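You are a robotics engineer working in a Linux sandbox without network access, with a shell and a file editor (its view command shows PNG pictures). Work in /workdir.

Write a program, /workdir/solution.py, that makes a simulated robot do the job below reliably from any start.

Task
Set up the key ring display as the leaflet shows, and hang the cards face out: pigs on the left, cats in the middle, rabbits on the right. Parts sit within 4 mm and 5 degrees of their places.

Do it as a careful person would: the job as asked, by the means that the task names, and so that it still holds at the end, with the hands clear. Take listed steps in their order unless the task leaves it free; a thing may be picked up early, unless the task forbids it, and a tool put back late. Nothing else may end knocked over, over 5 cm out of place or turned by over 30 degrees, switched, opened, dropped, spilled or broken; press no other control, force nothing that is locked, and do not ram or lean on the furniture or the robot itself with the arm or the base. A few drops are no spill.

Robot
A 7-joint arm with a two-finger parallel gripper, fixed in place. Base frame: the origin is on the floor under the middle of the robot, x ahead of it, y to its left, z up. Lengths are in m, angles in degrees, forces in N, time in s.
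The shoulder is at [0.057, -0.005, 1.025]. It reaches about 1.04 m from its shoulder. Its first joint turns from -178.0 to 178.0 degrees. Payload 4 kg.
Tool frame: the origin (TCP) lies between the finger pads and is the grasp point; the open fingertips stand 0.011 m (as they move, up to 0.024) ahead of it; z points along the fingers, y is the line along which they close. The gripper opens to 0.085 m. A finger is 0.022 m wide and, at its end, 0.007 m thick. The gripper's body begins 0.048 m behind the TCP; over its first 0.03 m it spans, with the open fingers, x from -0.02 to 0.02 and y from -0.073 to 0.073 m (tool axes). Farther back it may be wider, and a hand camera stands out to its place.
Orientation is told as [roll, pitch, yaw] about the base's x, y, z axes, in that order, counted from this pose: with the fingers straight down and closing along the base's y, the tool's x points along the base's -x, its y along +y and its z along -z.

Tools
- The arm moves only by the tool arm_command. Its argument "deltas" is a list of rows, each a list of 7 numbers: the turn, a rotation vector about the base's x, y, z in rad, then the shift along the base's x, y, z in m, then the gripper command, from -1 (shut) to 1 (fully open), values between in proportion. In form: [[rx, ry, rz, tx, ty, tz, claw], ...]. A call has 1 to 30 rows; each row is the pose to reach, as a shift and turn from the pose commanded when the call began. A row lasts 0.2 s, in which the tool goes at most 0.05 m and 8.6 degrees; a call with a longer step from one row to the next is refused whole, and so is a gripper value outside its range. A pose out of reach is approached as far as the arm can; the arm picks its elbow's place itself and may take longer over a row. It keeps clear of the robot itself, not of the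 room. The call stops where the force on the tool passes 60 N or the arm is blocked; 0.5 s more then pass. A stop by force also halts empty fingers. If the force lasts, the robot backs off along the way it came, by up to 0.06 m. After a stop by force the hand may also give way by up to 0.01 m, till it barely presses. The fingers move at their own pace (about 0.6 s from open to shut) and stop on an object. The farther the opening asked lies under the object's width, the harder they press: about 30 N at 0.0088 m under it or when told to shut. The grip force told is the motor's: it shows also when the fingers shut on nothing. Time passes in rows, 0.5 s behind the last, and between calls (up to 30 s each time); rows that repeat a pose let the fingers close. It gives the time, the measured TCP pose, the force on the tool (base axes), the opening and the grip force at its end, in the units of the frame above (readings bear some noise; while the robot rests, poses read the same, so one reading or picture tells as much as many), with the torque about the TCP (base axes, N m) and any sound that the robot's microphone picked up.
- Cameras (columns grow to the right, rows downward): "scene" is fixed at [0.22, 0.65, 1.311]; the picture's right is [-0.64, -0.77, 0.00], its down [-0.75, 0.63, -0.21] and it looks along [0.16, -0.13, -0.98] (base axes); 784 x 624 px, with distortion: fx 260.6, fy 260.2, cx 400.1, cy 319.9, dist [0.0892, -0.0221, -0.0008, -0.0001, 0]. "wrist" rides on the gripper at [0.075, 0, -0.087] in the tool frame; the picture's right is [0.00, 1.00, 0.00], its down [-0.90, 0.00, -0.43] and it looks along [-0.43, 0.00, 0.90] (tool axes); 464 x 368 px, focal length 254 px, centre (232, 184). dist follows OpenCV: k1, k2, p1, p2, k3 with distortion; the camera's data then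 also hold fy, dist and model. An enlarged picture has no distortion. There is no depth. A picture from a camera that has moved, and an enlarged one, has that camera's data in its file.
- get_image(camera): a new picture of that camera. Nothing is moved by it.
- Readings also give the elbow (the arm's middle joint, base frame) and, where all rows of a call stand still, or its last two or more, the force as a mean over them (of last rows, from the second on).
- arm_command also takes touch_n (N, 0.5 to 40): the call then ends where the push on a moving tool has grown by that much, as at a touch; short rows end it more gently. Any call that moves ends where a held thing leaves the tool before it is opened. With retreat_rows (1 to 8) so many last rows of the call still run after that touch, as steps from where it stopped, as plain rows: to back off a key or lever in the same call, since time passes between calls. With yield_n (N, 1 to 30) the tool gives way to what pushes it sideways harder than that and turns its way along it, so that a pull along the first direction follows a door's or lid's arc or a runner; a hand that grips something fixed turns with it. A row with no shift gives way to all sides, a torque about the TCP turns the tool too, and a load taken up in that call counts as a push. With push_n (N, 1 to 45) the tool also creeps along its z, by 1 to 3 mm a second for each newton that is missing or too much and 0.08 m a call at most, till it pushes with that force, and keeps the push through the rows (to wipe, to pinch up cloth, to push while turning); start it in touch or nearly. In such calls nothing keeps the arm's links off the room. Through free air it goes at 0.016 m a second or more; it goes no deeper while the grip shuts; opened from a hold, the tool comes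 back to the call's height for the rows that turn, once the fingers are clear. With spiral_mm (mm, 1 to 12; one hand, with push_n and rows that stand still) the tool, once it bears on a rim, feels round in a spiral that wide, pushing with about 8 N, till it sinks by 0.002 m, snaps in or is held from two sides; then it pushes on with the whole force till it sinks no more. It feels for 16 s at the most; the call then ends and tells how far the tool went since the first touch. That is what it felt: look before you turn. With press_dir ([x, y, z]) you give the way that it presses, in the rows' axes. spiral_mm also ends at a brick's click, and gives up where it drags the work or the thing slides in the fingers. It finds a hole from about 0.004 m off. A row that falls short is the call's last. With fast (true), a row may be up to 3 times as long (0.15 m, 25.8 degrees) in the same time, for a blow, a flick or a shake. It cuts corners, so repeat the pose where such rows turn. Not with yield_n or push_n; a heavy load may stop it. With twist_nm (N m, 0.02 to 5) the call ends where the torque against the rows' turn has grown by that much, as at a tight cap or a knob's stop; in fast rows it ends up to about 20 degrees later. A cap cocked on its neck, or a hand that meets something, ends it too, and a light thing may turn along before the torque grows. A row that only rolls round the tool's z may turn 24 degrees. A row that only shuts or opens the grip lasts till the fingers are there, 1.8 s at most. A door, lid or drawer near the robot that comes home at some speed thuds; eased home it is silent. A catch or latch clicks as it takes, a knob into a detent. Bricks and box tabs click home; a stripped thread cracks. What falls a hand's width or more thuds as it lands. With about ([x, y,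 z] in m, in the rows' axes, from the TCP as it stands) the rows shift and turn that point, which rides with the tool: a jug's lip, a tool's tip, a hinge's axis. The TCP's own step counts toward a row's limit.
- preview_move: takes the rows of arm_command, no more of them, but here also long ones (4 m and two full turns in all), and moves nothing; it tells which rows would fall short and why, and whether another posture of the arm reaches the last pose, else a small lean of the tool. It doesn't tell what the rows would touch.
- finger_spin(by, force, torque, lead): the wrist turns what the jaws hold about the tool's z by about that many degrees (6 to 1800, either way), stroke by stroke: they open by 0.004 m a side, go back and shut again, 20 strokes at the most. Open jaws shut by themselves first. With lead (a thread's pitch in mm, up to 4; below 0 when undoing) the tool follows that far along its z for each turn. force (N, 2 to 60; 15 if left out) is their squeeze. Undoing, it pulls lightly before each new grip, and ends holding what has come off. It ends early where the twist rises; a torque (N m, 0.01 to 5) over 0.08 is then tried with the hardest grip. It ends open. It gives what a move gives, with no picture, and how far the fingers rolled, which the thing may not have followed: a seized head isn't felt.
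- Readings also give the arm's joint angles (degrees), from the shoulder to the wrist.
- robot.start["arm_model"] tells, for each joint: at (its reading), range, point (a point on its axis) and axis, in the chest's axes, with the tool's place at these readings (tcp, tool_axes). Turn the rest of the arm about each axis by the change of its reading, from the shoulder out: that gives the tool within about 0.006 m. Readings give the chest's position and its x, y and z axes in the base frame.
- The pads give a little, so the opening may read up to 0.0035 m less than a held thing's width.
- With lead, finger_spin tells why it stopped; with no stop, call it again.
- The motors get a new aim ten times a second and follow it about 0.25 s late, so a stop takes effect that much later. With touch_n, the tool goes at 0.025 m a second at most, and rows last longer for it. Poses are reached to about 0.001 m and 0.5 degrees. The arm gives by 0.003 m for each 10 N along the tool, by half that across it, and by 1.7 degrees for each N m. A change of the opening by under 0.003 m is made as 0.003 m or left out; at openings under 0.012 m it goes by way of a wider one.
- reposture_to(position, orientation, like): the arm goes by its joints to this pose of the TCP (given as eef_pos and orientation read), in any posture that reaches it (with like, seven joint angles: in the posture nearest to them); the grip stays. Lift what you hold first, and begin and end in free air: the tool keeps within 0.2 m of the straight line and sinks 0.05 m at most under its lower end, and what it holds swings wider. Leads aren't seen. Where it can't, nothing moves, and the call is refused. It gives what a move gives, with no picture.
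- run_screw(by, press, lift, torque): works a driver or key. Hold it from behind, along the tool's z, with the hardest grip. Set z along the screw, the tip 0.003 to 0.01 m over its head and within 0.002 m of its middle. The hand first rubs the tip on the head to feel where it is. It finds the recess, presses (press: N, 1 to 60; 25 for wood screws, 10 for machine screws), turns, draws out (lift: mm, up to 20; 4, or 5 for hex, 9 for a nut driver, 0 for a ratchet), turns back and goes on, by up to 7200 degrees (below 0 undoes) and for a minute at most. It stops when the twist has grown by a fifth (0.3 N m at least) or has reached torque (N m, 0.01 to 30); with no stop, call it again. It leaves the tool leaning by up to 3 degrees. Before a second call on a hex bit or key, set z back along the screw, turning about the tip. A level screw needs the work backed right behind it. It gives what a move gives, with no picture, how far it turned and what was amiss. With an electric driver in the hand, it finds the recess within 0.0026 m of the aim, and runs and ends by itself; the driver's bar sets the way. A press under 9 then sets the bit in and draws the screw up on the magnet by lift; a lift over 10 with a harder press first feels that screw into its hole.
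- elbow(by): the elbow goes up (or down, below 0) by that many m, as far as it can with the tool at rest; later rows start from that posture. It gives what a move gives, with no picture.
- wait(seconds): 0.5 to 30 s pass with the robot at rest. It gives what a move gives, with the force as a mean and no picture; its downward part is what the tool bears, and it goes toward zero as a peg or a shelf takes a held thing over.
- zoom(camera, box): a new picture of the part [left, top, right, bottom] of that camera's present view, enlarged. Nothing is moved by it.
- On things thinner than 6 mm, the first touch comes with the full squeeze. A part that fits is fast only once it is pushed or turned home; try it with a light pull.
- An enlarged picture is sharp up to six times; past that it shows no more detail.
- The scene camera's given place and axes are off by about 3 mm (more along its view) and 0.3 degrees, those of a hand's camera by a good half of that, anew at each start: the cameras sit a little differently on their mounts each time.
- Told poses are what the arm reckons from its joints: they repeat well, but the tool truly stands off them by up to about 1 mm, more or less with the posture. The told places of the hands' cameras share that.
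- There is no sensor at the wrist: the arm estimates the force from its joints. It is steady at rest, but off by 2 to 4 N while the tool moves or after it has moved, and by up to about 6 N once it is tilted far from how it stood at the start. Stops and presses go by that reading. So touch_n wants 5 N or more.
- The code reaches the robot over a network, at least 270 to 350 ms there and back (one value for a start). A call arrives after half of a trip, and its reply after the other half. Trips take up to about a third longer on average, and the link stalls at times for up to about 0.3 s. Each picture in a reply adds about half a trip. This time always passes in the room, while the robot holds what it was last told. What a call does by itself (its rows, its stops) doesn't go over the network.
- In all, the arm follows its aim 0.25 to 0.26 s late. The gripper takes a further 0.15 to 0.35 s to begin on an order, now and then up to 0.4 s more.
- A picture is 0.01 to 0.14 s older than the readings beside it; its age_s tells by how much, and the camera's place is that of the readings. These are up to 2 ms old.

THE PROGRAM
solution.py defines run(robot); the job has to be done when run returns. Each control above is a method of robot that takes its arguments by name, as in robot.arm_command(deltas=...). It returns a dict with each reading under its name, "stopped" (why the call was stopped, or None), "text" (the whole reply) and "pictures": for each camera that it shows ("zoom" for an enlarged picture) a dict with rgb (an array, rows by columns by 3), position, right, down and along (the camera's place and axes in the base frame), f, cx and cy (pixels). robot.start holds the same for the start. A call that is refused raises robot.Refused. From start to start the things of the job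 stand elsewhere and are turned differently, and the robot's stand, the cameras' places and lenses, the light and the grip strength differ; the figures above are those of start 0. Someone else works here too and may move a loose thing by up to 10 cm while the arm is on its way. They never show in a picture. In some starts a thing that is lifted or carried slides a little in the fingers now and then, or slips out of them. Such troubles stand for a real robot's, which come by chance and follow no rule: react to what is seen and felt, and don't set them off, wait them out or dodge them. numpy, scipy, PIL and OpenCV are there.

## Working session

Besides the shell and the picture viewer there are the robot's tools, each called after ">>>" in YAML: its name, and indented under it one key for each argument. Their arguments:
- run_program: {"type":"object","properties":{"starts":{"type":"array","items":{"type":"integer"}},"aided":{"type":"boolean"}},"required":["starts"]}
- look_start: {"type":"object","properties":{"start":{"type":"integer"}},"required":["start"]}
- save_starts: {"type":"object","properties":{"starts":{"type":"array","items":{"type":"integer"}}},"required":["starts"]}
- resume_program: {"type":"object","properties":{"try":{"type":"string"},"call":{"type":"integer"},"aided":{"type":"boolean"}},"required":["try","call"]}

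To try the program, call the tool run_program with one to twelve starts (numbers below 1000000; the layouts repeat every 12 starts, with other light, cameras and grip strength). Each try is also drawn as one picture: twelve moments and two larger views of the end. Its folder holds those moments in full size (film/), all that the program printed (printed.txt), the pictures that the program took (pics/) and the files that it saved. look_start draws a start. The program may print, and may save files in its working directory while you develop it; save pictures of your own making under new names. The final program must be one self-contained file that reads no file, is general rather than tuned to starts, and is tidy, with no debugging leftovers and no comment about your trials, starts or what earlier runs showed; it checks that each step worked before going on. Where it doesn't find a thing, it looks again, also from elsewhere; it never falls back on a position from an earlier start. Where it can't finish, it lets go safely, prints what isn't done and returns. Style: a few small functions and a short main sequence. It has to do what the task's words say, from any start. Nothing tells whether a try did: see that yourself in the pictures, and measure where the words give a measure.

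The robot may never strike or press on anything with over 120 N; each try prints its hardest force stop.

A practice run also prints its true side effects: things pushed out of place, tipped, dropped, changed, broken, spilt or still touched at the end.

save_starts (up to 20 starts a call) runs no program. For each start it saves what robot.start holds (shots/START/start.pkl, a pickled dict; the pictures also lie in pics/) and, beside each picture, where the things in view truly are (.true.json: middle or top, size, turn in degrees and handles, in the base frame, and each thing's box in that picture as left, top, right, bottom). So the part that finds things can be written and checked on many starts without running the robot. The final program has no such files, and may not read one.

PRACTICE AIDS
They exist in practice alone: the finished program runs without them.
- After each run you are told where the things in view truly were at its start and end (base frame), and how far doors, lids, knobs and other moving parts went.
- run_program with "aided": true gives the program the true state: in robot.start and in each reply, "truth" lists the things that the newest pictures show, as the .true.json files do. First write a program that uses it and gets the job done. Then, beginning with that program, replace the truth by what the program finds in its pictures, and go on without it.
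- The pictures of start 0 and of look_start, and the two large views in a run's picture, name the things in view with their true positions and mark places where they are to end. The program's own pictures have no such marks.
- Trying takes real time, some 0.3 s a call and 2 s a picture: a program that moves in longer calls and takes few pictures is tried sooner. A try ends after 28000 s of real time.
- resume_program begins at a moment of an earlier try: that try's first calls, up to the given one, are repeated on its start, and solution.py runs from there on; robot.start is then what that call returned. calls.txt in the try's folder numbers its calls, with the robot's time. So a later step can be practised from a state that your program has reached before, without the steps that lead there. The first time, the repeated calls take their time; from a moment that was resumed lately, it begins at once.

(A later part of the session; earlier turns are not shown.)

```bash
cd /workdir && cat src/a_geometry.py src/b_kinematics.py src/c_motion.py
```

```text
"""Sets up the key ring display from its kit and hangs the cards.

Every part is a small model (edges, colours, boxes, grips). Its pose is found by fitting that model to pictures;
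a grip is chosen that suits both where the part lies and where it goes, with a rest in between where none does.
Poses are 4x4 matrices in the base frame. A box is the pose that maps the cube from -1 to 1 onto it.
"""
import itertools
import warnings
from dataclasses import dataclass, field

import cv2
import numpy as np
from numpy.linalg import inv, norm
from scipy.spatial.transform import Rotation

MM = 0.001
X, Y, Z = np.eye(3)
EYE = np.eye(4)
rng = np.random.default_rng(0)


class Trouble(Exception):
    """A step did not work; the bench has to be looked over again."""


# ---------------------------------------------------------------- geometry

def unit(v):
    return v / np.maximum(norm(v, axis=-1, keepdims=True), 1e-12)


def pose(rotation=np.eye(3), origin=np.zeros(3)):
    rotation, origin = np.asarray(rotation), np.asarray(origin)
    T = np.zeros(np.broadcast_shapes(rotation.shape[:-2], origin.shape[:-1]) + (4, 4))
    T[..., :3, :3], T[..., :3, 3], T[..., 3, 3] = rotation, origin, 1
    return T


def shift(v):
    return pose(origin=v)


def at(x=0.0, y=0.0, z=0.0):
    """A shift given in mm."""
    return shift(np.stack(np.broadcast_arrays(x, y, z), -1) * MM)


def spin(vectors):
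    vectors = np.asarray(vectors, float)
    return Rotation.from_rotvec(vectors.reshape(-1, 3)).as_matrix().reshape(vectors.shape[:-1] + (3, 3))


def turn(axis, degrees):
    return pose(spin(np.radians(degrees)[..., None] * axis))


def facing(z, x, origin=np.zeros(3)):
    """The pose with this z axis whose x axis is nearest to x."""
    z = unit(np.asarray(z, float))
    y = unit(np.cross(z, x))
    return pose(np.stack([np.cross(y, z), y, z], -1), origin)


def origin(T):
    return T[..., :3, 3]


def apply(T, points):
    return points @ np.swapaxes(T[..., :3, :3], -1, -2) + T[..., None, :3, 3]


def products(*families):
    """All products of one pose from each family."""
    T = EYE[None]
    for family in families:
        T = (T[:, None] @ np.reshape(family, (1, -1, 4, 4))).reshape(-1, 4, 4)
    return T


def nudged(T, step, axes=np.eye(3)):
    """T turned about its own origin by step[:3] and shifted by step[3:], both along the given axes."""
    return pose(spin(step[..., :3] @ axes.T) @ T[..., :3, :3], origin(T) + step[..., 3:] @ axes.T)


def step_between(A, B):
    """The step that nudges A onto B."""
    turned = B[..., :3, :3] @ np.swapaxes(A[..., :3, :3], -1, -2)
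    vectors = Rotation.from_matrix(turned.reshape(-1, 3, 3)).as_rotvec().reshape(turned.shape[:-1])
    return np.concatenate([vectors, np.broadcast_to(origin(B) - origin(A), vectors.shape)], -1)


def apart(A, B):
    """Distance (m) and angle (degrees) between poses."""
    step = step_between(A, B)
    return norm(step[..., 3:], axis=-1), np.degrees(norm(step[..., :3], axis=-1))


def heading(v):
    return np.degrees(np.arctan2(v[..., 1], v[..., 0]))


def box(x, y, z):
    """A box from its ranges in mm; a single number is a size about the middle."""
    ranges = np.array([(-r / 2, r / 2) if np.isscalar(r) else sorted(r) for r in (x, y, z)]) * MM
    return pose(np.diag(np.diff(ranges)[:, 0] / 2), ranges.mean(1))


CORNERS = np.array(list(itertools.product((-1.0, 1.0), repeat=3)))


def gaps(A, B):
    """A lower bound of the distance between boxes A[i] and B[i], by separating axes; below 0 where they overlap."""
    a, b = np.swapaxes(A[:, :3, :3], 1, 2), np.swapaxes(B[:, :3, :3], 1, 2)
    crossed = np.cross(unit(a)[:, :, None], unit(b)[:, None]).reshape(-1, 9, 3) + 1e-5 * unit(a)[:, :1]
    axes = unit(np.concatenate([a, b, crossed], 1))
    spans = np.concatenate([A[:, :3, :3], B[:, :3, :3], (origin(A) - origin(B))[..., None]], 2)
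    along = np.abs(axes @ spans)
    return (along[..., 6] - along[..., :6].sum(-1)).max(1)


def clearance(bodies, obstacles, most=0.03):
    """For each body (a row of boxes), its distance from the nearest obstacle, up to most."""
    result = np.full(len(bodies), most)
    flat = bodies.reshape(-1, 4, 4)
    reach = np.abs(flat[:, :3, :3]).sum(2)
    for obstacle in obstacles:
        distance = np.abs(origin(flat) - origin(obstacle)) - reach - np.abs(obstacle[:3, :3]).sum(1)
        near = np.flatnonzero((distance < most).all(1))
        near = near[result[near // bodies.shape[1]] > -0.01]
        if len(near):
            found = gaps(flat[near], np.broadcast_to(obstacle, (len(near), 4, 4)))
            np.minimum.at(result, near // bodies.shape[1], found)
    return result


def hidden(eye, points, boxes, skin=1.5 * MM):
    """Which points have a box between them and the eye."""
    if not len(boxes):
        return np.zeros(len(points), bool)
    to_box = inv(boxes)
    ends = apply(to_box, points + unit(eye - points) * skin)
    ways = apply(to_box, eye[None]) - ends + 1e-12
    first, second = (-1 - ends) / ways, (1 - ends) / ways
    enter, leave = np.minimum(first, second).max(-1), np.maximum(first, second).min(-1)
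    return (np.maximum(enter, 0) < np.minimum(leave, 1)).any(0)


# ---------------------------------------------------------------- the arm's shape

SHOULDER = np.array([0.06, 0.0, 1.025])
UPPER_ARM, FOREARM, HAND = 0.4208, 0.3143, 0.3095
JOINT_LIMITS = np.array([172, 122, 100, 142, 170, 114, 168.0])
OPEN = 0.085
LENS = facing([-0.43, 0, 0.903], Y, [0.075, 0, -0.087])


def fingertip(width):
    """How far the fingertips stand ahead of the TCP at this opening."""
    return np.interp(width, [0, 0.02, 0.035, 0.046, 0.06, 0.072, OPEN], [24.1, 23.8, 22.6, 21.2, 18.5, 15.3, 11]) * MM


def hand_boxes(width):
    """The two pads, the backs of the fingers, then the rest of the hand up to the wrist, in the tool frame."""
    w, tip = width / 2 / MM, fingertip(width) / MM
    return np.array([box(22, (s * w, s * (w + 7.5)), (tip - 38, tip)) for s in (-1, 1)]
                    + [box(14, (s * w, s * (w + 13.5)), (tip - 38, tip - 7)) for s in (-1, 1)]
                    + [box(28, 2 * w + 34, (tip - 46, tip - 38)), box(39, 2 * w + 70, (tip - 60, tip - 45)),
                       box(39, 124 + 0.6 * w, (-100, tip - 60)), box(76, 84, (-200, -100)),
                       box((-53, -30), 30, (-122, -84)), box((40, 97), 28, (-125, -83)),
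                       box((33, 79), 92, (-170, -134)), box(88, 88, (-355, -200))])


def links(joints):
    """Poses of the upper arm, the forearm and the tool for joint angles."""
    q = np.moveaxis(np.asarray(joints, float), -1, 0)
    upper = shift(SHOULDER) @ turn(Z, q[0]) @ turn(Y, q[1]) @ at(y=-11.8)
    fore = upper @ shift(Z * UPPER_ARM) @ turn(Z, -q[2]) @ turn(Y, q[3]) @ at(y=12.8)
    tool = fore @ shift(Z * FOREARM) @ turn(Z, -q[4]) @ turn(Y, q[5]) @ turn(Z, 180 - q[6]) @ shift(Z * HAND)
    return upper, fore, tool


def arm_boxes(joints):
    upper, fore, _ = links(joints)
    return np.stack([upper @ box(90, 110, (100, 460)), fore @ box(84, 96, (-40, 340))], -3)


def postures(tools, swivels=np.arange(-75.0, 76, 15)):
    """For each tool pose: joint angles for several places of the elbow, and how strained each is (inf: no reach)."""
    to_wrist = (origin(tools) - HAND * tools[:, :3, 2] - SHOULDER)[:, None]
    far = norm(to_wrist, axis=-1, keepdims=True)
    line = to_wrist / far
    foot = (UPPER_ARM ** 2 - FOREARM ** 2 + far ** 2) / (2 * far)
    up, swivel = unit(Z - line * line[..., 2:]), np.radians(swivels)[:, None]
    radius = np.sqrt(np.maximum(UPPER_ARM ** 2 - foot ** 2, 0))
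    elbow = unit(foot * line + radius * (np.cos(swivel) * up + np.sin(swivel) * np.cross(line, up)))
    side = np.where((elbow[..., :2] * line[..., :2]).sum(-1) < 0, -1, 1)
    q1, q2 = heading(elbow * side[..., None]), side * np.degrees(np.arccos(elbow[..., 2]))
    upper = (turn(Z, q1) @ turn(Y, q2))[..., :3, :3]
    fore = (unit(to_wrist - UPPER_ARM * elbow)[..., None, :] @ upper)[..., 0, :]
    q3, q4 = -heading(fore), np.degrees(np.arccos(np.clip(fore[..., 2], -1, 1)))
    wrist = np.swapaxes(upper @ (turn(Z, -q3) @ turn(Y, q4))[..., :3, :3], -1, -2) @ tools[:, None, :3, :3]
    q5, q6 = -heading(wrist[..., 2]), np.degrees(np.arccos(np.clip(wrist[..., 2, 2], -1, 1)))
    q = np.stack([q1, q2, q3, q4, q5, q6, heading(wrist[..., 2, :])], -1)
    q = (np.concatenate([q, q * [1, 1, 1, 1, 1, -1, 1] + [0, 0, 0, 0, 180, 0, 180]], 1) + 180) % 360 - 180
    spare = JOINT_LIMITS - np.abs(q)
    strain = np.abs(q) @ [0, 0, 0.006, 0, 0.003, 0, 0.001] + 0.04 * np.maximum(15 - spare, 0).sum(-1)
    strain += np.maximum(far[..., 0] - 0.70, 0) / 0.02
    return q, np.where((spare > 0).all(-1) & (far[..., 0] < 0.731), strain, np.inf)


def reaching(tool, joints):
    """The joint angles near the given ones that reach this pose exactly."""
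    for _ in range(3):
        tools = links(joints + np.eye(8, 7, -1))[2]
        slopes = step_between(tools[0], tools[1:]).T
        joints = joints + np.linalg.lstsq(slopes, step_between(tools[0], tool), rcond=0.01)[0]
    return joints


# ---------------------------------------------------------------- moving the arm

FLIP = np.diag([-1.0, 1, -1])
NO_BOXES = np.zeros((0, 4, 4))
STAND = np.array([box((-160, 130), (-100, 210), (600, 750)), box((10, 110), 100, (750, 1000)),
                  box((-160, -35), (90, 210), (750, 1700))])


def between(first, last, degrees=4):
    """Postures along the straight way in joint space."""
    return np.linspace(first, last, int(np.abs(last - first).max() / degrees) + 2)


def swings_wide(first, last):
    """Whether the tool strays too far from the straight line for one reposture."""
    way = origin(links(between(first, last))[2])
    aside = norm(way - np.linspace(way[0], way[-1], len(way)), axis=1).max()
    return aside > 0.12 or way[:, 2].min() < min(way[0, 2], way[-1, 2]) - 0.03


class Arm:
    """The robot with its last readings, the opening asked of its fingers and the boxes of what it carries."""

    def __init__(self, robot):
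        self.robot, self.asked, self.load = robot, OPEN, NO_BOXES
        self.note(robot.start)

    def note(self, reply):
        rotation = Rotation.from_euler("xyz", reply["orientation"], degrees=True).as_matrix()
        self.tool, self.joints = pose(rotation @ FLIP, reply["eef_pos"]), np.array(reply["joint angles"])
        self.width, self.force, self.reply = reply["width"], np.array(reply["force"]), reply
        return reply["stopped"]

    def rows(self, steps, **options):
        claw = float(np.clip(2 * self.asked / OPEN - 1, -1, 1))
        return self.note(self.robot.arm_command(deltas=[[*map(float, step), claw] for step in steps], **options))

    def fingers(self, opening):
        self.asked = opening
        self.rows(np.zeros((4, 6)))

    def line(self, goal, pace=0.025, **options):
        """Go straight to a pose, by pace metres a row. Gives the reason if the move was stopped."""
        step = step_between(self.tool, goal)
        count = int(max(norm(step[3:]) / pace, np.degrees(norm(step[:3])) / 5)) + 1
        for first in range(0, count, 30):
            stopped = self.rows(step * np.arange(1, min(30, count - first) + 1)[:, None] / count, **options)
            if stopped:
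                return stopped

    def go(self, goal, pace=0.025, within=0.5 * MM):
        """Go straight through free air, and make sure of having arrived."""
        for _ in range(3):
            if self.line(goal, pace):
                raise Trouble("the arm met something")
            distance, angle = apart(self.tool, goal)
            if distance < within and angle < 500 * within:
                return
        if distance > within + 2 * MM or angle > 2:
            raise Trouble("the arm fell short of a pose")

    def room(self, joints, obstacles):
        """How far hand, load and arm stay from the obstacles in each of these postures."""
        carried = links(joints)[2][:, None] @ np.concatenate([hand_boxes(self.width), self.load])
        return clearance(np.concatenate([carried, arm_boxes(joints)], 1), np.concatenate([obstacles, STAND]))

    def route(self, goal, obstacles):
        """Postures from here to the goal with free straight ways between them, or None."""
        ends = np.array([self.joints, goal])
        here, there = self.room(ends, obstacles)
        needed = min(0.025, here, there) - 3 * MM

        def free(first, last):
            return self.room(between(first, last), obstacles).min() >= needed

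        if there < 5 * MM or free(*ends):
            return [goal] if there >= 5 * MM else None
        stops = ends[0] + rng.uniform(0, 1, (300, 1)) * (goal - ends[0])
        stops += rng.normal(size=(300, 7)) * rng.uniform(3, 35, (300, 1)) * [0.5, 0.7, 0.5, 0.7, 0.7, 0.7, 0.7]
        stops = stops[(np.abs(stops) < JOINT_LIMITS).all(1) & (stops[:, 3] > 10)]
        stops = stops[self.room(stops, obstacles) > 0.025]
        stops = stops[np.argsort(norm(stops - ends[0], axis=1) + norm(stops - goal, axis=1))]
        leaving, arriving = [], []
        for stop in stops[:80]:
            leaving += [stop] * int(free(ends[0], stop))
            arriving += [stop] * int(free(stop, goal))
            if leaving and arriving and leaving[-1] is arriving[-1]:
                return [stop, goal]
        return next(([a, b, goal] for a in leaving[:6] for b in arriving[:6] if free(a, b)), None)

    def reposture(self, joints, splits=3):
        """Go by the joints, in halves where the way is too curved for one go."""
        if not (splits and swings_wide(self.joints, joints)):
            tool = links(joints)[2]
            with warnings.catch_warnings():
                warnings.simplefilter("ignore")
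                angles = Rotation.from_matrix(tool[:3, :3] @ FLIP).as_euler("xyz", degrees=True)
            try:
                if self.note(self.robot.reposture_to(position=origin(tool).tolist(), orientation=angles.tolist(),
                                                     like=joints.tolist())):
                    raise Trouble("the arm met something on its way")
                return True
            except self.robot.Refused:
                splits = min(splits, 2)
        return splits and self.reposture((self.joints + joints) / 2, splits - 1) and self.reposture(joints, splits - 1)

    def travel(self, goal, obstacles, then=()):
        """Go round the obstacles to a pose, in a posture from which straight moves reach the poses in then."""
        joints, strain = postures(np.array([goal, *then]))
        cost = strain.max(0) + 0.004 * np.abs(joints[0] - self.joints).max(1)
        cost += 0.02 * np.maximum(np.abs(np.diff(joints, axis=0)).max((0, 2), initial=0) - 45, 0)
        cost += 100 * np.maximum(0.02 - clearance(arm_boxes(joints[0]), np.concatenate([obstacles, STAND])), 0)
        for best in np.argsort(cost)[:min(5, np.isfinite(cost).sum())]:
            stops = self.route(reaching(goal, joints[0, best]), obstacles)
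            if stops and all(self.reposture(stop) for stop in stops):
                return
        raise Trouble("the arm found no way")
```

```bash
cd /workdir && cat src/d_shapes.py src/e_kit.py
```

```text
# ---------------------------------------------------------------- shapes

class Shape:
    """What a thing looks like and the room it takes, built up from pieces given in mm."""

    def __init__(self, name, grain):
        self.name, self.grain = name, grain * MM
        self.edges = np.zeros((0, 4, 3))    # middle, extent, normals of the faces on its two sides
        self.rounded = np.zeros(0, bool)    # such an edge shows only on the outline
        self.spots = np.zeros((0, 2, 3))    # middle, normal times area
        self.colours = np.zeros(0, "U12")
        self.boxes = self.screens = NO_BOXES

    def edge(self, first, last, left, right, rounded=False, weight=1):
        count = int(np.ceil(norm(last - first) / self.grain))
        step = (last - first) / count
        rows = [[first + (i + 0.5) * step, weight * step, left, right] for i in range(count)]
        self.edges, self.rounded = np.concatenate([self.edges, rows]), np.append(self.rounded, [rounded] * count)

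    def paint(self, middles, areas, colour):
        self.spots = np.concatenate([self.spots, np.stack(np.broadcast_arrays(middles, areas), 1)])
        self.colours = np.append(self.colours, [colour] * len(middles))

    def face(self, middle, u, v, colour, weight=1):
        """Paint the rectangle middle +- u +- v, which faces along u x v."""
        counts = [int(np.ceil(norm(side) / self.grain)) for side in (u, v)]
        grid = np.array(list(itertools.product(*[(2 * np.arange(n) + 1) / n - 1 for n in counts])))
        self.paint(middle + grid @ np.array([u, v]), 4 * weight * np.cross(u, v) / len(grid), colour)

    def solid(self, *boxes, screen=True):
        self.boxes = np.concatenate([self.boxes, boxes])
        return self.screened(*boxes) if screen else self

    def screened(self, *boxes):
        self.screens = np.concatenate([self.screens, boxes])
        return self

    def bare(self, region):
        """Take the paint off within a box."""
        kept = np.abs(apply(inv(region), self.spots[:, 0])).max(1) > 1
        self.spots, self.colours = self.spots[kept], self.colours[kept]
        return self

    def block(self, body, colour):
        middle, sides = origin(body), body[:3, :3].T
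        for u, v, w in (np.roll(sides, k, 0) for k in range(3)):
            for s, t in itertools.product((-1, 1), repeat=2):
                self.edge(middle + s * v + t * w - u, middle + s * v + t * w + u, unit(s * v), unit(t * w))
            for s in (-1, 1):
                self.face(middle + s * w, s * u, v, colour)
        return self.solid(body)

    def line(self, points, normal, weight=1):
        points = np.array(points) * MM
        for first, last in zip(points, points[1:]):
            self.edge(first, last, normal, normal, weight=weight)
        return self

    def mark(self, place, width, height, colour=None, round=False, weight=1):
        """An outline in the xy plane of place, such as a label or the rim of a hole, and the colour within it."""
        angles = np.radians(np.arange(0, 361, 22.5) if round else np.arange(45, 406, 90))
        rim = np.stack([width * np.cos(angles), height * np.sin(angles), 0 * angles], 1) * (0.51 if round else 0.7071)
        self.line(apply(place, rim * MM) / MM, place[:3, 2], weight)
        if colour:
            self.bare(place @ box(width, height, 1))
            half = MM * (0.35 if round else 0.5)
            self.face(origin(place), place[:3, 0] * width * half, place[:3, 1] * height * half, colour, weight)
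        return self

    def turned(self, profile, colour, rounded=False):
        """A body turned about z; its profile lists radius and height from the bottom up."""
        profile = np.array(profile) * MM
        slopes = unit(np.diff(profile, axis=0))[:, ::-1] * [1, -1]

        def around(point, degrees):
            return np.array([point[0] * np.cos(np.radians(degrees)), point[0] * np.sin(np.radians(degrees)), point[1]])

        for angle, (i, slope) in itertools.product(range(0, 360, 20), enumerate(slopes)):
            low, high = profile[i], profile[i + 1]
            self.edge(around(low, angle), around(high, angle), around(slope, angle - 10), around(slope, angle + 10), True)
            if i:
                self.edge(around(low, angle - 10), around(low, angle + 10), around(slopes[i - 1], angle),
                          around(slope, angle), rounded)
            if angle % 60 == 0:
                count = int(np.ceil(norm(high - low) / self.grain / 2))
                middles = [around(low + (high - low) * (k + 0.5) / count, angle + 20 * k) for k in range(count)]
                area = norm(high - low) * (low[0] + high[0]) * np.pi / 6 / count
                self.paint(np.array(middles), area * np.array([around(slope, angle + 20 * k) for k in range(count)]), colour)
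        return self


def joined(*pieces):
    """One shape out of (shape, pose) pairs."""
    whole = Shape(pieces[0][0].name, 0)
    for shape, T in pieces:
        for name in ("edges", "spots"):
            rows = getattr(shape, name) @ T[:3, :3].T
            rows[:, 0] += origin(T)
            setattr(whole, name, np.concatenate([getattr(whole, name), rows]))
        whole.rounded, whole.colours = np.append(whole.rounded, shape.rounded), np.append(whole.colours, shape.colours)
        whole.boxes = np.concatenate([whole.boxes, T @ shape.boxes])
        whole.screens = np.concatenate([whole.screens, T @ shape.screens])
    return whole


# ---------------------------------------------------------------- the kit
# Each part has the axes it will have in the display: x to the right, y to the back, z up.

FRONT = turn(X, 90)
HALF_TURNS = np.array([EYE, turn(X, 180), turn(Y, 180), turn(Z, 180)])
SPINS = turn(Z, np.arange(0.0, 360, 15))
COLUMNS = (-62, 0, 62)


@dataclass(eq=False)
class Kind:
    """A kind of thing: its shape and colour, how many there are, how it can lie, and which turns leave it the same."""
    shape: Shape
    colour: str
    count: int
    lies: list
    same: np.ndarray = field(default_factory=lambda: EYE[None])


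@dataclass(eq=False)
class Thing:
    kind: Kind
    pose: np.ndarray

    @property
    def boxes(self):
        return self.pose @ self.kind.shape.boxes

    @property
    def screens(self):
        return self.pose @ self.kind.shape.screens


def plinth():
    shape = Shape("plinth", 12).block(box(280, 115, 30), "red wood")
    for x in (-110, 110):
        shape.mark(at(x, 12.5, 15), 31.3, 31.3, weight=4)
    return shape.mark(at(y=-57.5) @ FRONT, 152, 20, "grey")


def post():
    shape = Shape("post", 9).block(box(30, 30, (-109, 111)), "red wood")
    shape.line([(15, 8.2, 111), (15, 8.2, -87), (15, -8.2, -87), (15, -8.2, 111)], X)
    shape.line([(15, 8.2, -87), (15, -8.2, -87)], X, weight=5)
    shape.line([(15, 8.2, 111), (6.2, 8.2, 111), (6.2, -8.2, 111), (15, -8.2, 111)], Z, weight=3)
    return shape.mark(at(-4.5, 0, 111), 8.8, 8.8, round=True, weight=3)


def panel():
    shape = Shape("panel", 10).block(box(206, 15, 84), "pale wood")
    for x in COLUMNS:
        shape.mark(at(x, -7.5, 28) @ FRONT, 8.7, 8.9, "dark", round=True, weight=3)
    return shape


def header():
    shape = Shape("header", 9).block(box(206, 15, 52), "green")
    for x, top in ((-76, 12), (-67.5, 7), (-58, 9), (-48, 9), (-37.5, 12), (3.5, 12), (14, 6), (47, 6), (55, 6), (63, 6)):
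        shape.face(np.array([x, -7.5, (top - 6) / 2]) * MM, X * 0.7 * MM, Z * (top + 6) / 2 * MM, "-green", weight=12)
    return shape


def finial():
    egg = [(10.9 * np.sin(a), 3.7 - 13.5 * np.cos(a)) for a in np.radians(np.arange(20, 181, 16))]
    shape = Shape("finial", 3).turned(egg, "white", rounded=True).turned([(0, -17.2), (4, -17.2), (4, -9)], "red wood")
    return shape.solid(box(20, 20, (-8, 17)), box(8, 8, (-17.2, -8)), screen=False).screened(box(14, 14, (-5, 13)))


def peg():
    profile = [(0, -25), (3, -25), (4, -24), (4, 24), (3, 25), (0, 25)]
    return Shape("peg", 4).turned(profile, "dark").solid(box(7.6, 7.6, 50), screen=False).screened(box(6, 6, 48))


def card(colour):
    shape = Shape(colour + " card", 4).block(box(46, 2.3, 76), colour).solid(box(20, (-13, -1), (-22, -2)))
    shape.mark(at(0, -1.15, -4.5) @ FRONT, 41, 41, "grey").bare(box(26, 9, (-25, 2)))
    for side in (FRONT, inv(FRONT)):
        shape.mark(at(z=26.3) @ side @ at(z=1.15), 12, 12, "-" + colour, round=True, weight=3)
    return shape


def holder(name, size, places, opening, round=False):
    """A block of the kit, with its origin under its middle and slots or holes in its top."""
    shape = Shape(name, 11).block(box(*size[:2], (0, size[2])), "pale wood")
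    shape.colours[shape.spots[:, 1, 2] > 0] = "bright wood"
    for x, y in places:
        shape.mark(at(x, y, size[2]), *opening, round=round)
    return Kind(shape, "bright wood", 1, [EYE])


def leaflet():
    sheet = Shape("leaflet", 20).block(box(420, (0, 3), (0, 297)), "white")
    return joined((sheet, turn(X, -30))).solid(box(420, (60, 150), (0, 90)), screen=False)


FLAT = [turn(X, 90), turn(X, -90)]
PLINTH = Kind(plinth(), "red wood", 1, [EYE])
POST = Kind(post(), "red wood", 2, [*products(turn(Y, -90), SPINS[::6]), EYE])
PANEL = Kind(panel(), "pale wood", 2, [EYE, turn(X, 180), *FLAT])
HEADER = Kind(header(), "green", 1, [EYE, turn(X, 180), turn(Y, 90), turn(Y, -90), *FLAT])
FINIAL = Kind(finial(), "white", 2, [EYE, turn(X, 70)], SPINS)
PEG = Kind(peg(), "dark", 6, [FRONT], products(HALF_TURNS[:2], SPINS))
CARDS = [Kind(card(colour), colour, 2, FLAT * 2 + list(turn(X, np.array([0.0, 30, 60, 120, -60, -120]))))
         for colour in ("pink", "yellow", "blue")]

RACK_SLOTS = [(0, y) for y in (-55, 0, 55)]
CARD_SLOTS = list(itertools.product((-80, 0, 80), (-35, 35)))
PEG_HOLES = list(itertools.product((-82.5, -27.5, 27.5, 82.5), (-27.5, 27.5)))
RACK = holder("rack", (230, 150, 20), RACK_SLOTS, (209, 18))
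CARD_BLOCK = holder("card block", (230, 110, 18), CARD_SLOTS, (48, 3.4))
PEG_BLOCK = holder("peg block", (210, 100, 20), PEG_HOLES, (9, 9), round=True)
LEAFLET = Kind(leaflet(), "white", 1, [EYE])

# How the kit is packed on its board, and where in each holder the parts stand.
PACKING = {RACK: at(-295.6, 73.5), CARD_BLOCK: at(295, 75.7), PEG_BLOCK: at(290.3, -89)}
BOARD, TABLE = box(880, 330, (-9, 0)), box(1400, (-230, 700), (-300, -9))
HOMES = {PANEL: (RACK, RACK_SLOTS, 48), HEADER: (RACK, RACK_SLOTS, 32), PEG: (PEG_BLOCK, PEG_HOLES, 31),
         FINIAL: (PEG_BLOCK, PEG_HOLES, 29), **{kind: (CARD_BLOCK, CARD_SLOTS, 43) for kind in CARDS}}
```

```bash
cd /workdir && cat src/f_vision.py src/g_bench.py
```

```text
# ---------------------------------------------------------------- seeing

# Ranges of hue (degrees), saturation and lightness, on log scales in which the bench top is the reference.
COLOURS = {
    "pink": [(-18, 45), (0.17, 2), (-2, 2)], "yellow": [(-105, -68), (0.46, 3), (-1.2, 2)],
    "blue": [(115, 170), (0.17, 2), (-2, 2)], "green": [(-185, -135), (0.15, 2), (-3, 2)],
    "white": [(-999, 999), (-1, 0.15), (-0.25, 2)], "grey": [(-999, 999), (-1, 0.24), (-2, 2)],
    "red wood": [(-49.5, -25), (0.17, 0.7), (-3, 2)], "pale wood": [(-100, -56), (0.14, 0.55), (-0.6, 2)],
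    "bright wood": [(-100, -56), (0.14, 0.45), (0.24, 2)], "dark": [(-999, 999), (-1, 3), (-5, -0.45)]}
SOFTNESS = (3, 0.04, 0.1)
WHITE_FROM_BENCH = np.array([-0.19, 0.28, 0], np.float32)


def tones(rgb):
    """Red and blue against green, and lightness, on log scales."""
    logs = np.log(cv2.GaussianBlur(np.float32(rgb), (0, 0), 0.8) + 6)
    return cv2.transform(logs, np.float32([[1, -1, 0], [0, -1, 1], [0.5, 0.5, 0]]))


class View:
    """A picture without distortion and its camera, with maps of edges and colours that are made when asked for."""

    def __init__(self, rgb, camera, f, centre, white):
        self.rgb, self.camera, self.f, self.centre = cv2.GaussianBlur(np.float32(rgb), (0, 0), 0.7), camera, f, centre
        self.eye, self.size = origin(camera), np.array(rgb.shape[1::-1])
        red, blue, light = cv2.split(tones(rgb) - white)
        self.features = np.degrees(np.arctan2(blue, red)), np.hypot(red, blue), light
        self.free, self.maps = np.ones(light.shape, np.float32), {}

    def pixels(self, points):
        local = (points - self.eye) @ self.camera[:3, :3]
        return local[..., :2] / np.maximum(local[..., 2:], 0.02) * self.f + self.centre

    def rays(self, pixels):
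        return np.append((pixels - self.centre) / self.f, np.ones((len(pixels), 1)), 1) @ self.camera[:3, :3].T

    def cover(self, boxes):
        """Leave out what lies within the outlines of these boxes."""
        for corners in self.pixels(apply(boxes, CORNERS)):
            cv2.fillConvexPoly(self.free, cv2.convexHull(np.int32(corners.round())), 0)
        self.maps = {}

    def edge_map(self):
        """Edge strength from 0 to 1, as a vector at twice the angle across the edge."""
        level = cv2.blur(self.rgb.mean(2), (7, 7))[..., None] + 40
        gx, gy = (cv2.Sobel(self.rgb, -1, *order, scale=0.125) / level for order in ((1, 0), (0, 1)))
        doubled = np.dstack([(gx * gx - gy * gy).sum(2), 2 * (gx * gy).sum(2)])
        return doubled / (np.hypot(*cv2.split(doubled))[..., None] + 0.05 ** 2)

    def colour_map(self, colour):
        """From 1, where the colour is, down to -0.6."""
        inside = [np.minimum(feature - low, high - feature) / soft
                  for feature, (low, high), soft in zip(self.features, COLOURS[colour], SOFTNESS)]
        return np.clip(np.min(inside, 0), -0.6, 1)[..., None]

    def map(self, name, blur=0):
        if (name, blur) not in self.maps:
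            if blur:
                found = cv2.GaussianBlur(self.map(name), (0, 0), blur).reshape(self.map(name).shape)
            else:
                found = (self.edge_map() if name == "edges" else self.colour_map(name)) * self.free[..., None]
            found[[0, -1]], found[:, [0, -1]] = 0, 0
            self.maps[name, blur] = found
        return self.maps[name, blur]

    def read(self, image, pixels):
        column, row = (np.clip(pixels[..., k] + 0.5, 0, self.size[k] - 1).astype(np.intp) for k in (0, 1))
        return image.reshape(-1, *image.shape[2:]).take(row * self.size[0] + column, 0)


def showing(shape, sight, rows=slice(None)):
    """Which edges show; sight leads from their middles to the eye, in the shape's own axes."""
    left, right = ((sight * shape.edges[rows, k]).sum(-1) > 0 for k in (2, 3))
    return np.where(shape.rounded[rows], left != right, left | right)


def project(view, poses, points):
    """Pixels of the same points for many poses."""
    cameras = np.float32((inv(view.camera) @ poses)[:, :3].reshape(-1, 4))
    local = (cameras @ np.float32(np.append(points, np.ones((len(points), 1)), 1).T)).reshape(len(poses), 3, -1)
    scaled = local[:, :2] * (np.float32(view.f) / np.maximum(local[:, 2:], 0.02))
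    return np.moveaxis(scaled + np.float32(view.centre)[:, None], 1, 2)


def match(shape, poses, views, vague):
    """How well colours and edges of the shape agree with the views at each pose, for poses vague by so many m."""
    score = np.zeros(len(poses))
    rows = slice(None, None, 1 + np.count_nonzero(~shape.rounded) // 260)
    edges, area = shape.edges[rows], norm(shape.spots[:, 1], axis=1).sum()
    for view in views:
        eyes = ((view.eye - origin(poses))[:, None] @ poses[:, :3, :3])[:, 0]
        distance = norm(eyes, axis=1, keepdims=True)
        blur = 2 ** int(np.clip(np.round(np.log2(vague * view.f / np.median(distance))), 0, 4))
        spots = project(view, poses, shape.spots[:, 0])
        seen = np.maximum(eyes @ shape.spots[:, 1].T - (shape.spots[:, 0] * shape.spots[:, 1]).sum(1), 0) / distance
        for colour in set(shape.colours):
            these = shape.colours == colour
            found = view.read(view.map(colour.lstrip("-"), blur // 2), spots[:, these])[..., 0]
            score += (found * seen[:, these]).sum(1) * (-3 if colour[0] == "-" else 3) / area
        first, last = (project(view, poses, edges[:, 0] + s * edges[:, 1] / 2) for s in (-1, 1))
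        du, dv = np.moveaxis(last - first, -1, 0)
        found, length = view.read(view.map("edges", blur), (first + last) / 2), np.hypot(du, dv) + 1e-6
        along = (found[..., 0] * (dv * dv - du * du) - found[..., 1] * 2 * du * dv) / length
        left, right = (eyes @ edges[:, k].T > (edges[:, 0] * edges[:, k]).sum(1) for k in (2, 3))
        shown = np.where(shape.rounded[rows], left != right, left | right)
        total = (norm(edges[:, 1], axis=1) * np.where(shape.rounded[rows], 0.12, 1)).sum()
        score += (along * shown).sum(1) * distance[:, 0] / view.f * 2.5 * blur ** 0.6 / total
    return score


def climb(shape, starts, views, spread, axes=np.eye(3), rounds=7, crowd=70):
    """From each start, the best matching pose within about spread (a step), by the cross-entropy method."""
    best, root = np.zeros((len(starts), 1, 6)), np.tile(np.eye(6), (len(starts), 1, 1))
    middle = best
    for vague in np.geomspace(max(spread[3:].max() / 2, 0.7 * MM), 0.5 * MM, rounds):
        steps = np.concatenate([best, middle + rng.normal(size=(len(starts), crowd, 6)) @ root], 1)
        poses = nudged(starts[:, None], steps * spread, axes)
        score = match(shape, poses.reshape(-1, 4, 4), views, vague).reshape(len(starts), -1) - 0.004 * (steps ** 2).sum(2)
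        elite = np.take_along_axis(steps, np.argsort(-score)[:, :crowd // 7, None], 1)
        away, best, middle = elite - middle, elite[:, :1], elite.mean(1, keepdims=True)
        scatter = 0.75 * np.swapaxes(away, 1, 2) @ away / away.shape[1] + 0.2 * np.swapaxes(root, 1, 2) @ root
        root = np.swapaxes(np.linalg.cholesky(scatter), 1, 2)
    return nudged(starts, best[:, 0] * spread, axes), score.max(1)


def in_sight(view, points, screens):
    pixels = view.pixels(points)
    inside = (pixels > 4).all(1) & (pixels < view.size - 4).all(1)
    return inside & (view.read(view.free, pixels) > 0) & ~hidden(view.eye, points, screens)


def edge_misses(shape, T, view, screens, reach):
    """For the edges in sight: middles, directions across them in the picture, pixels off to the picture's nearest
    edge within reach (m), how strong that edge is, and their lengths."""
    middles, extents = apply(T, shape.edges[:, 0]), shape.edges[:, 1] @ T[:3, :3].T
    shown = showing(shape, (view.eye - middles) @ T[:3, :3])
    shown[shown] = in_sight(view, middles[shown], np.concatenate([screens, T @ shape.screens]))
    middles, extents = middles[shown], extents[shown]
    pixels = view.pixels(middles)
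    along = view.pixels(middles + extents) - pixels
    across, reach = unit(along[:, ::-1] * [1, -1]), max(reach * view.f / norm(view.eye - origin(T)), 1.2)
    offsets = np.arange(-np.ceil(1.5 * reach) - 1, np.ceil(1.5 * reach) + 1.1, 0.5)
    if not shown.any():
        return middles, across, *np.zeros((3, 0))
    grid = np.float32(pixels[:, None] + across[:, None] * offsets[:, None])
    profile = sum(cv2.remap(view.rgb, grid + np.float32(k * unit(along)[:, None]), None, cv2.INTER_LINEAR)
                  for k in (-1.5, 0, 1.5)) / 3
    slope = norm(profile[:, 2:] - profile[:, :-2], axis=2)
    strength = 1 - 1 / (1 + (slope / (profile[:, 1:-1].mean(2) + 40) / 0.03) ** 2)
    before, here, after = slope[:, :-2], slope[:, 1:-1], slope[:, 2:]
    peaks = (here >= before) * (here > after) * strength[:, 1:-1]
    pick = np.arange(len(peaks)), (peaks * here ** 0.5 * np.exp(-(offsets[2:-2] / reach) ** 2)).argmax(1)
    fine = 0.25 * (after - before)[pick] / np.maximum((2 * here - before - after)[pick], 1e-6)
    return middles, across, offsets[2:-2][pick[1]] + np.clip(fine, -0.5, 0.5), peaks[pick], norm(along, axis=1) / reach


def refine(shape, T, views, spread, axes=np.eye(3), screens=NO_BOXES, prior=None):
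    """T moved onto the edges in the views, and held near prior as far as spread says."""
    prior = T if prior is None else prior
    for reach in np.array([1.5, 1, 0.7, 0.5, 0.4, 0.4]) * MM:
        from_prior = (step_between(prior, T).reshape(2, 3) @ axes).ravel()
        rows, misses = [np.diag(1 / spread)], [-from_prior / spread]
        for view in views:
            middles, across, off, strength, length = edge_misses(shape, T, view, screens, reach)
            moved = apply(nudged(T, np.eye(6) * 1e-5, axes) @ inv(T), middles)
            slopes = ((view.pixels(moved) - view.pixels(middles)) * across).sum(2).T / 1e-5
            scale = max(reach * view.f / norm(view.eye - origin(T)), 1.2)
            weight = np.sqrt(strength * np.minimum(length / 8, 1) / (1 + (off / scale / 0.4) ** 2)) / 0.7
            rows.append(slopes * weight[:, None])
            misses.append(off * weight)
        T = nudged(T, np.linalg.lstsq(np.concatenate(rows), np.concatenate(misses), rcond=None)[0], axes)
    return T


def agreement(shape, T, views, screens=NO_BOXES):
    """The shares of the edges and of the colours in sight that the views bear out, and how much is in sight."""
    edges, colours = np.full(2, 1e-9), np.full(2, 1e-12)
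    for view in views:
        _, _, off, strength, length = edge_misses(shape, T, view, screens, 0.6 * MM)
        scale = max(0.6 * MM * view.f / norm(view.eye - origin(T)), 1.2)
        edges += (length * strength * np.exp(-(off / scale) ** 2)).sum(), length.sum() + 1e-6
        middles = apply(T, shape.spots[:, 0])
        seen = np.maximum((unit(view.eye - middles) * (shape.spots[:, 1] @ T[:3, :3].T)).sum(1), 0)
        seen *= in_sight(view, middles, np.concatenate([screens, T @ shape.screens]))
        for colour in set(shape.colours):
            these = shape.colours == colour
            found = view.read(view.map(colour.lstrip("-")), view.pixels(middles[these]))[:, 0] > 0
            colours += (seen[these] * (found != (colour[0] == "-"))).sum(), seen[these].sum() + 1e-10
    return edges[0] / edges[1], colours[0] / colours[1], colours[1] / norm(shape.spots[:, 1], axis=1).sum()


def leeway(tilt, yaw, across, up):
    """A spread: degrees about the level axes and the upright one, mm along them."""
    return np.concatenate([np.radians([tilt, tilt, yaw]), np.array([across, across, up]) * MM])


# ---------------------------------------------------------------- finding things on the bench

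def lowest(shape, poses):
    """The height of the lowest corner at each pose."""
    return apply(poses[..., None, :, :] @ shape.boxes, CORNERS)[..., 2].min((-1, -2))


def all_boxes(things, part="boxes"):
    return np.concatenate([NO_BOXES] + [getattr(thing, part) for thing in things])


def best_few(poses, scores, count):
    """The best poses that differ from each other."""
    poses, kept = poses[np.argsort(-scores)], []
    while len(poses) and len(kept) < count:
        kept.append(poses[0])
        distance, angle = apart(poses, poses[0])
        poses = poses[(distance > 0.015) | (angle > 25)]
    return np.array(kept)


def fit(shape, starts, views, spread, screens=NO_BOXES, axes=np.eye(3), least=(0.55, 0.6)):
    """The pose near one of the starts that the views bear out best, or None if they bear out none."""
    starts = np.reshape(starts, (-1, 4, 4))
    found = [refine(shape, T, views, spread, axes, screens, start)
             for T, start in zip(climb(shape, starts, views, spread, axes)[0], starts)]
    shares = np.array([agreement(shape, T, views, screens) for T in found])
    good = (shares[:, :2] > least).all(1) & (shares[:, 2] > 0.01)
    best = np.argmax(shares[:, :2].sum(1) + 0.2 * np.log(shares[:, 2] / shares[:, 2].max()) + 9 * good)
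    LOG(shape.name, shares[best], good[best])
    return found[best] if good[best] else None


class Bench:
    """What is known of the bench: the frame of the kit's board, and the things on and around it."""

    def __init__(self, frame):
        self.frame, self.things = frame, []

    def all(self, kind):
        return [thing for thing in self.things if thing.kind is kind]

    def one(self, kind):
        if not self.all(kind):
            raise Trouble(f"the {kind.shape.name} is not to be seen")
        return self.all(kind)[0]

    def boxes(self, *without, part="boxes"):
        others = [thing for thing in self.things if thing not in without]
        return np.concatenate([self.frame @ [BOARD, TABLE], all_boxes(others, part)])

    def homes(self, kind):
        """The poses of a kind of part in its holder, facing the robot."""
        if kind not in HOMES or not self.all(HOMES[kind][0]):
            return NO_BOXES
        holder, places, height = HOMES[kind]
        return self.one(holder).pose @ at(*np.transpose(places), height)

    def level(self, points):
        """The height of the board or the table under these points."""
        on_board = (np.abs(apply(inv(self.frame @ BOARD), points)[:, :2]) < 1).all(1)
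        return self.frame[2, 3] - np.where(on_board, 0, 9 * MM)

    def guesses(self, kind, views, count=1500):
        """Poses in which a thing would lie where the views show its colour."""
        guesses = []
        for view in views:
            rows, columns = np.nonzero(view.map(kind.colour, 2)[..., 0] > 0.2)
            if len(rows):
                rays = view.rays(np.stack([columns, rows], 1)[rng.integers(len(rows), size=3 * count)])
                poses = turn(Z, rng.uniform(0, 360, len(rays))) @ np.array(kind.lies)[rng.integers(len(kind.lies), size=len(rays))]
                if kind in CARDS:
                    poses = pose(spin(rng.normal(size=(len(rays), 3)) * 0.25)) @ poses
                height = -lowest(kind.shape, poses)
                for _ in range(2):
                    poses[:, :3, 3] = view.eye + rays * ((self.level(origin(poses)) + height - view.eye[2]) / rays[:, 2])[:, None]
                near = (np.abs(apply(inv(self.frame @ box(1240, (-240, 340), 1000)), origin(poses))) < 1).all(1)
                for sheet in self.all(LEAFLET):
                    near &= (np.abs(apply(inv(sheet.pose @ box(440, (10, 400), 1000)), origin(poses))) > 1).any(1)
                guesses.append(poses[near][:count])
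        return np.concatenate([NO_BOXES] + guesses)

    def search(self, kind, views):
        """Look all over the views for one more thing of a kind."""
        shape, poses = kind.shape, self.guesses(kind, views)
        if not len(poses):
            return None
        tilt = 12 if kind in CARDS + [FINIAL] else 0.7
        poses = best_few(poses, match(shape, poses, views, 4 * MM), 10)
        poses = best_few(*climb(shape, poses, views, leeway(tilt, 10, 10, 4), rounds=8, crowd=50), 2)
        flipped = products(poses, HALF_TURNS[[0, 3]] if kind is PLINTH else HALF_TURNS[:1] if kind is LEAFLET else HALF_TURNS)
        if kind is POST:
            flipped = products(poses[:1], HALF_TURNS[:2], SPINS[::6])
        poses = best_few(*climb(shape, flipped, views, leeway(tilt / 2, 4, 3, 2)), 4)
        return fit(shape, poses, views, leeway(tilt / 4, 2, 1.5, 1.5), self.boxes(part="screens"))

    def add(self, kind, T, views):
        self.things.append(Thing(kind, T))
        for view in views:
            view.cover(self.things[-1].boxes if kind not in (*PACKING, LEAFLET) else NO_BOXES)
```

```bash
cd /workdir && cat dev/lib.py dev/data.py tmp/s.py dev/e.py
```

```text
import sys,glob,json,pickle,time
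sys.path.insert(0,'/workdir/dev')
for f in sorted(glob.glob('/workdir/src/*.py')): exec(compile(open(f).read(),f,'exec'))
np.set_printoptions(linewidth=200,suppress=True,precision=2)
def fileview(f,white=np.float32([-0.02,-0.01,4.9]),corr=EYE):
    j=json.load(open(f[:-4]+'.json')); return picview(dict(j,rgb=cv2.imread(f)[...,::-1]),white,corr)
def picview(j,white=np.float32([-0.02,-0.01,4.9]),corr=EYE):
    C=facing(j['along'],j['right'],j['position'])@corr
    v=View(j['rgb'],C,j['f'],np.array([j['cx'],j['cy']])-0.5,white); v.raw=j['rgb']; return v
def draw(v,items,k=1,screens=NO_BOXES):
    im=cv2.resize(np.ascontiguousarray(np.uint8(getattr(v,'raw',v.rgb))[...,::-1]),None,fx=k,fy=k,interpolation=cv2.INTER_CUBIC)
    for s,T in items:
        m=apply(T,s.edges[:,0]); e=s.edges[:,1]@T[:3,:3].T; e=unit(e)*np.minimum(norm(e,axis=1),0.008)[:,None]
        ok=showing(s,(v.eye-m)@T[:3,:3])&~hidden(v.eye,m,np.concatenate([screens,T@s.screens]))
        for a,b in zip((v.pixels(m-e/4)[ok]+0.5)*k-0.5,(v.pixels(m+e/4)[ok]+0.5)*k-0.5):
            if abs(a).max()<5000: cv2.line(im,tuple(np.int32(a*16)),tuple(np.int32(b*16)),(255,0,0) if 'blue' not in s.name else (0,0,255),1,cv2.LINE_AA,4)
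    return im
def rect(v,T,xr,yr,n=460):
    """plane z=0 of T, mm ranges, with ticks"""
    s=max(xr[1]-xr[0],yr[1]-yr[0])/n
    x,y=np.meshgrid(xr[0]+s*np.arange(n),yr[1]-s*np.arange(n))
    p=v.pixels(apply(T,np.stack([x,y,0*x],-1).reshape(-1,3)*MM)).reshape(n,n,2)
    im=cv2.remap(np.ascontiguousarray(v.raw[...,::-1]),np.float32(p),None,cv2.INTER_CUBIC)
    g=[t for t in (2,5,10,20,50) if t/s>=36][0]
    for t in np.arange(-400,400,g):
        u=int(round((t-xr[0])/s)); w=int(round((yr[1]-t)/s))
        if 0<=u<n: im[::3,u]=(255,0,0); cv2.putText(im,str(t),(u+1,10),0,0.35,(255,255,0),1)
        if 0<=w<n: im[w,::3]=(255,0,0); cv2.putText(im,str(t),(1,w-1),0,0.35,(255,255,0),1)
    return im
def mont(I,cols,out='/workdir/tmp/a.png'):
    h=max(i.shape[0] for i in I); w=max(i.shape[1] for i in I)
    I=[cv2.copyMakeBorder(i,0,h-i.shape[0]+2,0,w-i.shape[1]+2,0) for i in I]
    while len(I)%cols: I.append(np.zeros_like(I[0]))
    cv2.imwrite(out,np.vstack([np.hstack(I[i:i+cols]) for i in range(0,len(I),cols)]))
from data import load,stitch
def toolof(r): return pose(Rotation.from_euler("xyz", r["orientation"], degrees=True).as_matrix()@FLIP,r['eef_pos'])
def pads_(width,a=1.5,b=6.6,c=3.3):
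    s=Shape('pads',1.5); w=width/2/MM; tip=fingertip(width)/MM-c
    for g in (-1,1):
        s.line([(11,g*(w+a),tip-32),(11,g*(w+a),tip-2)],X).line([(11,g*w,tip),(11,g*(w+b-0.5),tip)],X,weight=3).line([(11,g*(w+b),tip-2),(11,g*(w+b),tip-32)],X)
        s.face(np.array([11,g*(w+4),tip-16])*MM,Y*2*MM,Z*15*MM,'grey')
    return s
def calib(o,**k):
    tl=[t for ts,r in o['survey'] for t in ts[::2]]; white=np.float32(np.median(np.concatenate([tones(t['rgb'])[::4,::4].reshape(-1,3) for t in tl]),0)+WHITE_FROM_BENCH)
    ts,r=o['fing'][0]; T=toolof(r); V=[picview(t,white) for t in ts]; s=pads_(r['width'],**k); sp=leeway(0.01,0.01,3,3)
    P=climb(s,np.array([T]*3),V,sp); P=P[0][P[1].argmax()]; P=refine(s,P,V,sp,prior=T)
    return white,shift(-origin(inv(T)@P)@LENS[:3,:3])
LOGS=[]
def LOG(*a): LOGS.append(a)
def stitched(tiles,white,corr):
    im=np.float32(tiles[0]['rgb']); W=np.zeros((608,928,3),np.float32); N=np.zeros((608,928,1),np.float32)
    ramp=np.minimum(np.minimum(np.arange(368)+1,368-np.arange(368)),120)[:,None,None]
    for t in tiles:
        u=int(round(464-t['cx'])); v=int(round(368-t['cy'])); W[v:v+368,u:u+464]+=t['rgb']*ramp; N[v:v+368,u:u+464]+=ramp
    return picview(dict(tiles[0],rgb=W/N),white,corr)
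def survey_views(o):
    white,corr=calib(o); V=[]
    for tiles,r in o['survey']:
        v=stitched(tiles,white,corr); v.cover(toolof(r)@hand_boxes(0.085)[:7]); V.append(v)
    return V
import pickle,numpy as np
def load(k): return pickle.load(open('/workdir/runs/'+('013_start10' if k==10 else f'014_start{120+k}')+'/out.pkl','rb'))
def stitch(tiles):
    im=np.zeros((608,928,3),np.uint8)
    for t in tiles:
        u=int(round(464-t['cx'])); v=int(round(368-t['cy'])); im[v:v+368,u:u+464]=t['rgb']
    return im
exec(open('dev/lib.py').read())
I=[]
for k in map(int,sys.argv[1:]):
    o=load(k); V=survey_views(o); t0=time.time()
    pegs=np.mean([t['centre'] for t in o['truth'] if 'wooden peg' in t['name']],0)
    F=shift(pegs-Z*0.031)@turn(Z,o['yaw'])@at(27.5)@inv(PACKING[PEG_BLOCK])
    B=Bench(F); LOGS.clear()
    for kind,T in PACKING.items():
        P=fit(kind.shape,[F@T]*2,V,leeway(0.1,1,4,2),least=(0,0)); B.add(kind,P,V); LOG('   ',origin(inv(F@T)@P)/MM)
    for kind in [LEAFLET,PLINTH,*CARDS,HEADER,PANEL,POST,FINIAL,PEG]:
        t=time.time()
        for H in B.homes(kind):
            if len(B.all(kind))<kind.count and agreement(kind.shape,H,V,B.boxes(part='screens'))[1]>0.45:
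                P=fit(kind.shape,H,V,leeway(4 if kind in CARDS else 1,1,2,1),B.boxes(part='screens'))
                if P is not None: B.add(kind,P,V)
        for i in range(kind.count+1):
            if len(B.all(kind))<kind.count:
                P=B.search(kind,V)
                if P is not None: B.add(kind,P,V)
        LOG('   time',round(time.time()-t,1))
    print('==',k,round(time.time()-t0,1),[(kd.shape.name,len(B.all(kd))) for kd in [LEAFLET,PLINTH,*CARDS,HEADER,PANEL,POST,FINIAL,PEG] if len(B.all(kd))<kd.count])
    if len(sys.argv)<4:
        for l in LOGS: print(*l)
    pickle.dump(([(t.kind.shape.name,t.pose) for t in B.things],F),open(f'tmp/bench{k}.pkl','wb'))
    I+=[draw(V[i],[(t.kind.shape,t.pose) for t in B.things],1,B.boxes(part='screens'))[:560] for i in (2,0)]
mont(I,2)
import pickle,traceback,time
def run(robot):
  try:
    arm=Arm(robot); T=robot.start['truth']
    L=open('log.txt','w')
    def hd(a): return turn(Z,a)[:3,0]
    def down(az,t): return turn(Z,az)@turn(Y,-t)@turn(X,180)
    P=[t for t in T if t['name']=='peg panel']; yaw=P[0]['yaw']; A,B=hd(yaw),hd(yaw+90)
    far=max((np.array(t['centre']) for t in P),key=lambda c:c@B)
    O=far+0.2956*A-0.1285*B; O[2]=0.749
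    F=shift(O)@turn(Z,yaw)
    obst=np.array([F@box(2000,(-230,600),(-200,5)),F@box(900,400,(0,85)),F@box((120,700),(200,400),(0,330))])
    def go(T):
        t=time.time(); arm.travel(T,obst); print(np.round(arm.joints),np.round(apart(arm.tool,T),4),np.round(apart(arm.tool,links(arm.joints)[2]),4),arm.reply['t'],round(time.time()-t,1),file=L,flush=True)
    out={'O':O,'yaw':yaw,'truth':T,'survey':[],'cal':[],'fing':[]}
    def Zm(box): return robot.zoom(camera='wrist',box=box)['pictures']['zoom']
    for s in (0.38,0.08,-0.25):
        R=down(yaw+90,30); go(shift(O+A*s-B*0.11+Z*0.48-R[:3,:3]@origin(LENS))@R)
        out['survey'].append(([Zm([u,v,u+232,v+184]) for u in (0,232) for v in (0,120)],arm.reply))
    c=O+0.29*A-0.089*B+Z*0.02
    for az,t in ((0,25),(90,10),(-90,10)):
        R=down(yaw+90+az,t)
        try: go(shift(c-origin(R@LENS@shift(Z*0.3)))@R); out['cal'].append((Zm([116,92,348,276]),arm.reply))
        except Trouble as e: print(e,az,t,file=L)
    go(shift(c+Z*0.12)@down(yaw+90,20))
    for w in (0.085,0.046,0.02):
        arm.fingers(w); d=w/2/0.125*254
        out['fing'].append(([Zm([u-58,199,u+58,291]) for u in (int(232-d-8),int(232+d+8))],arm.reply))
    out['scene']=robot.start['pictures']['scene']
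    pickle.dump(out,open('out.pkl','wb'))
  except Exception as e: print(traceback.format_exc()[-600:])
```

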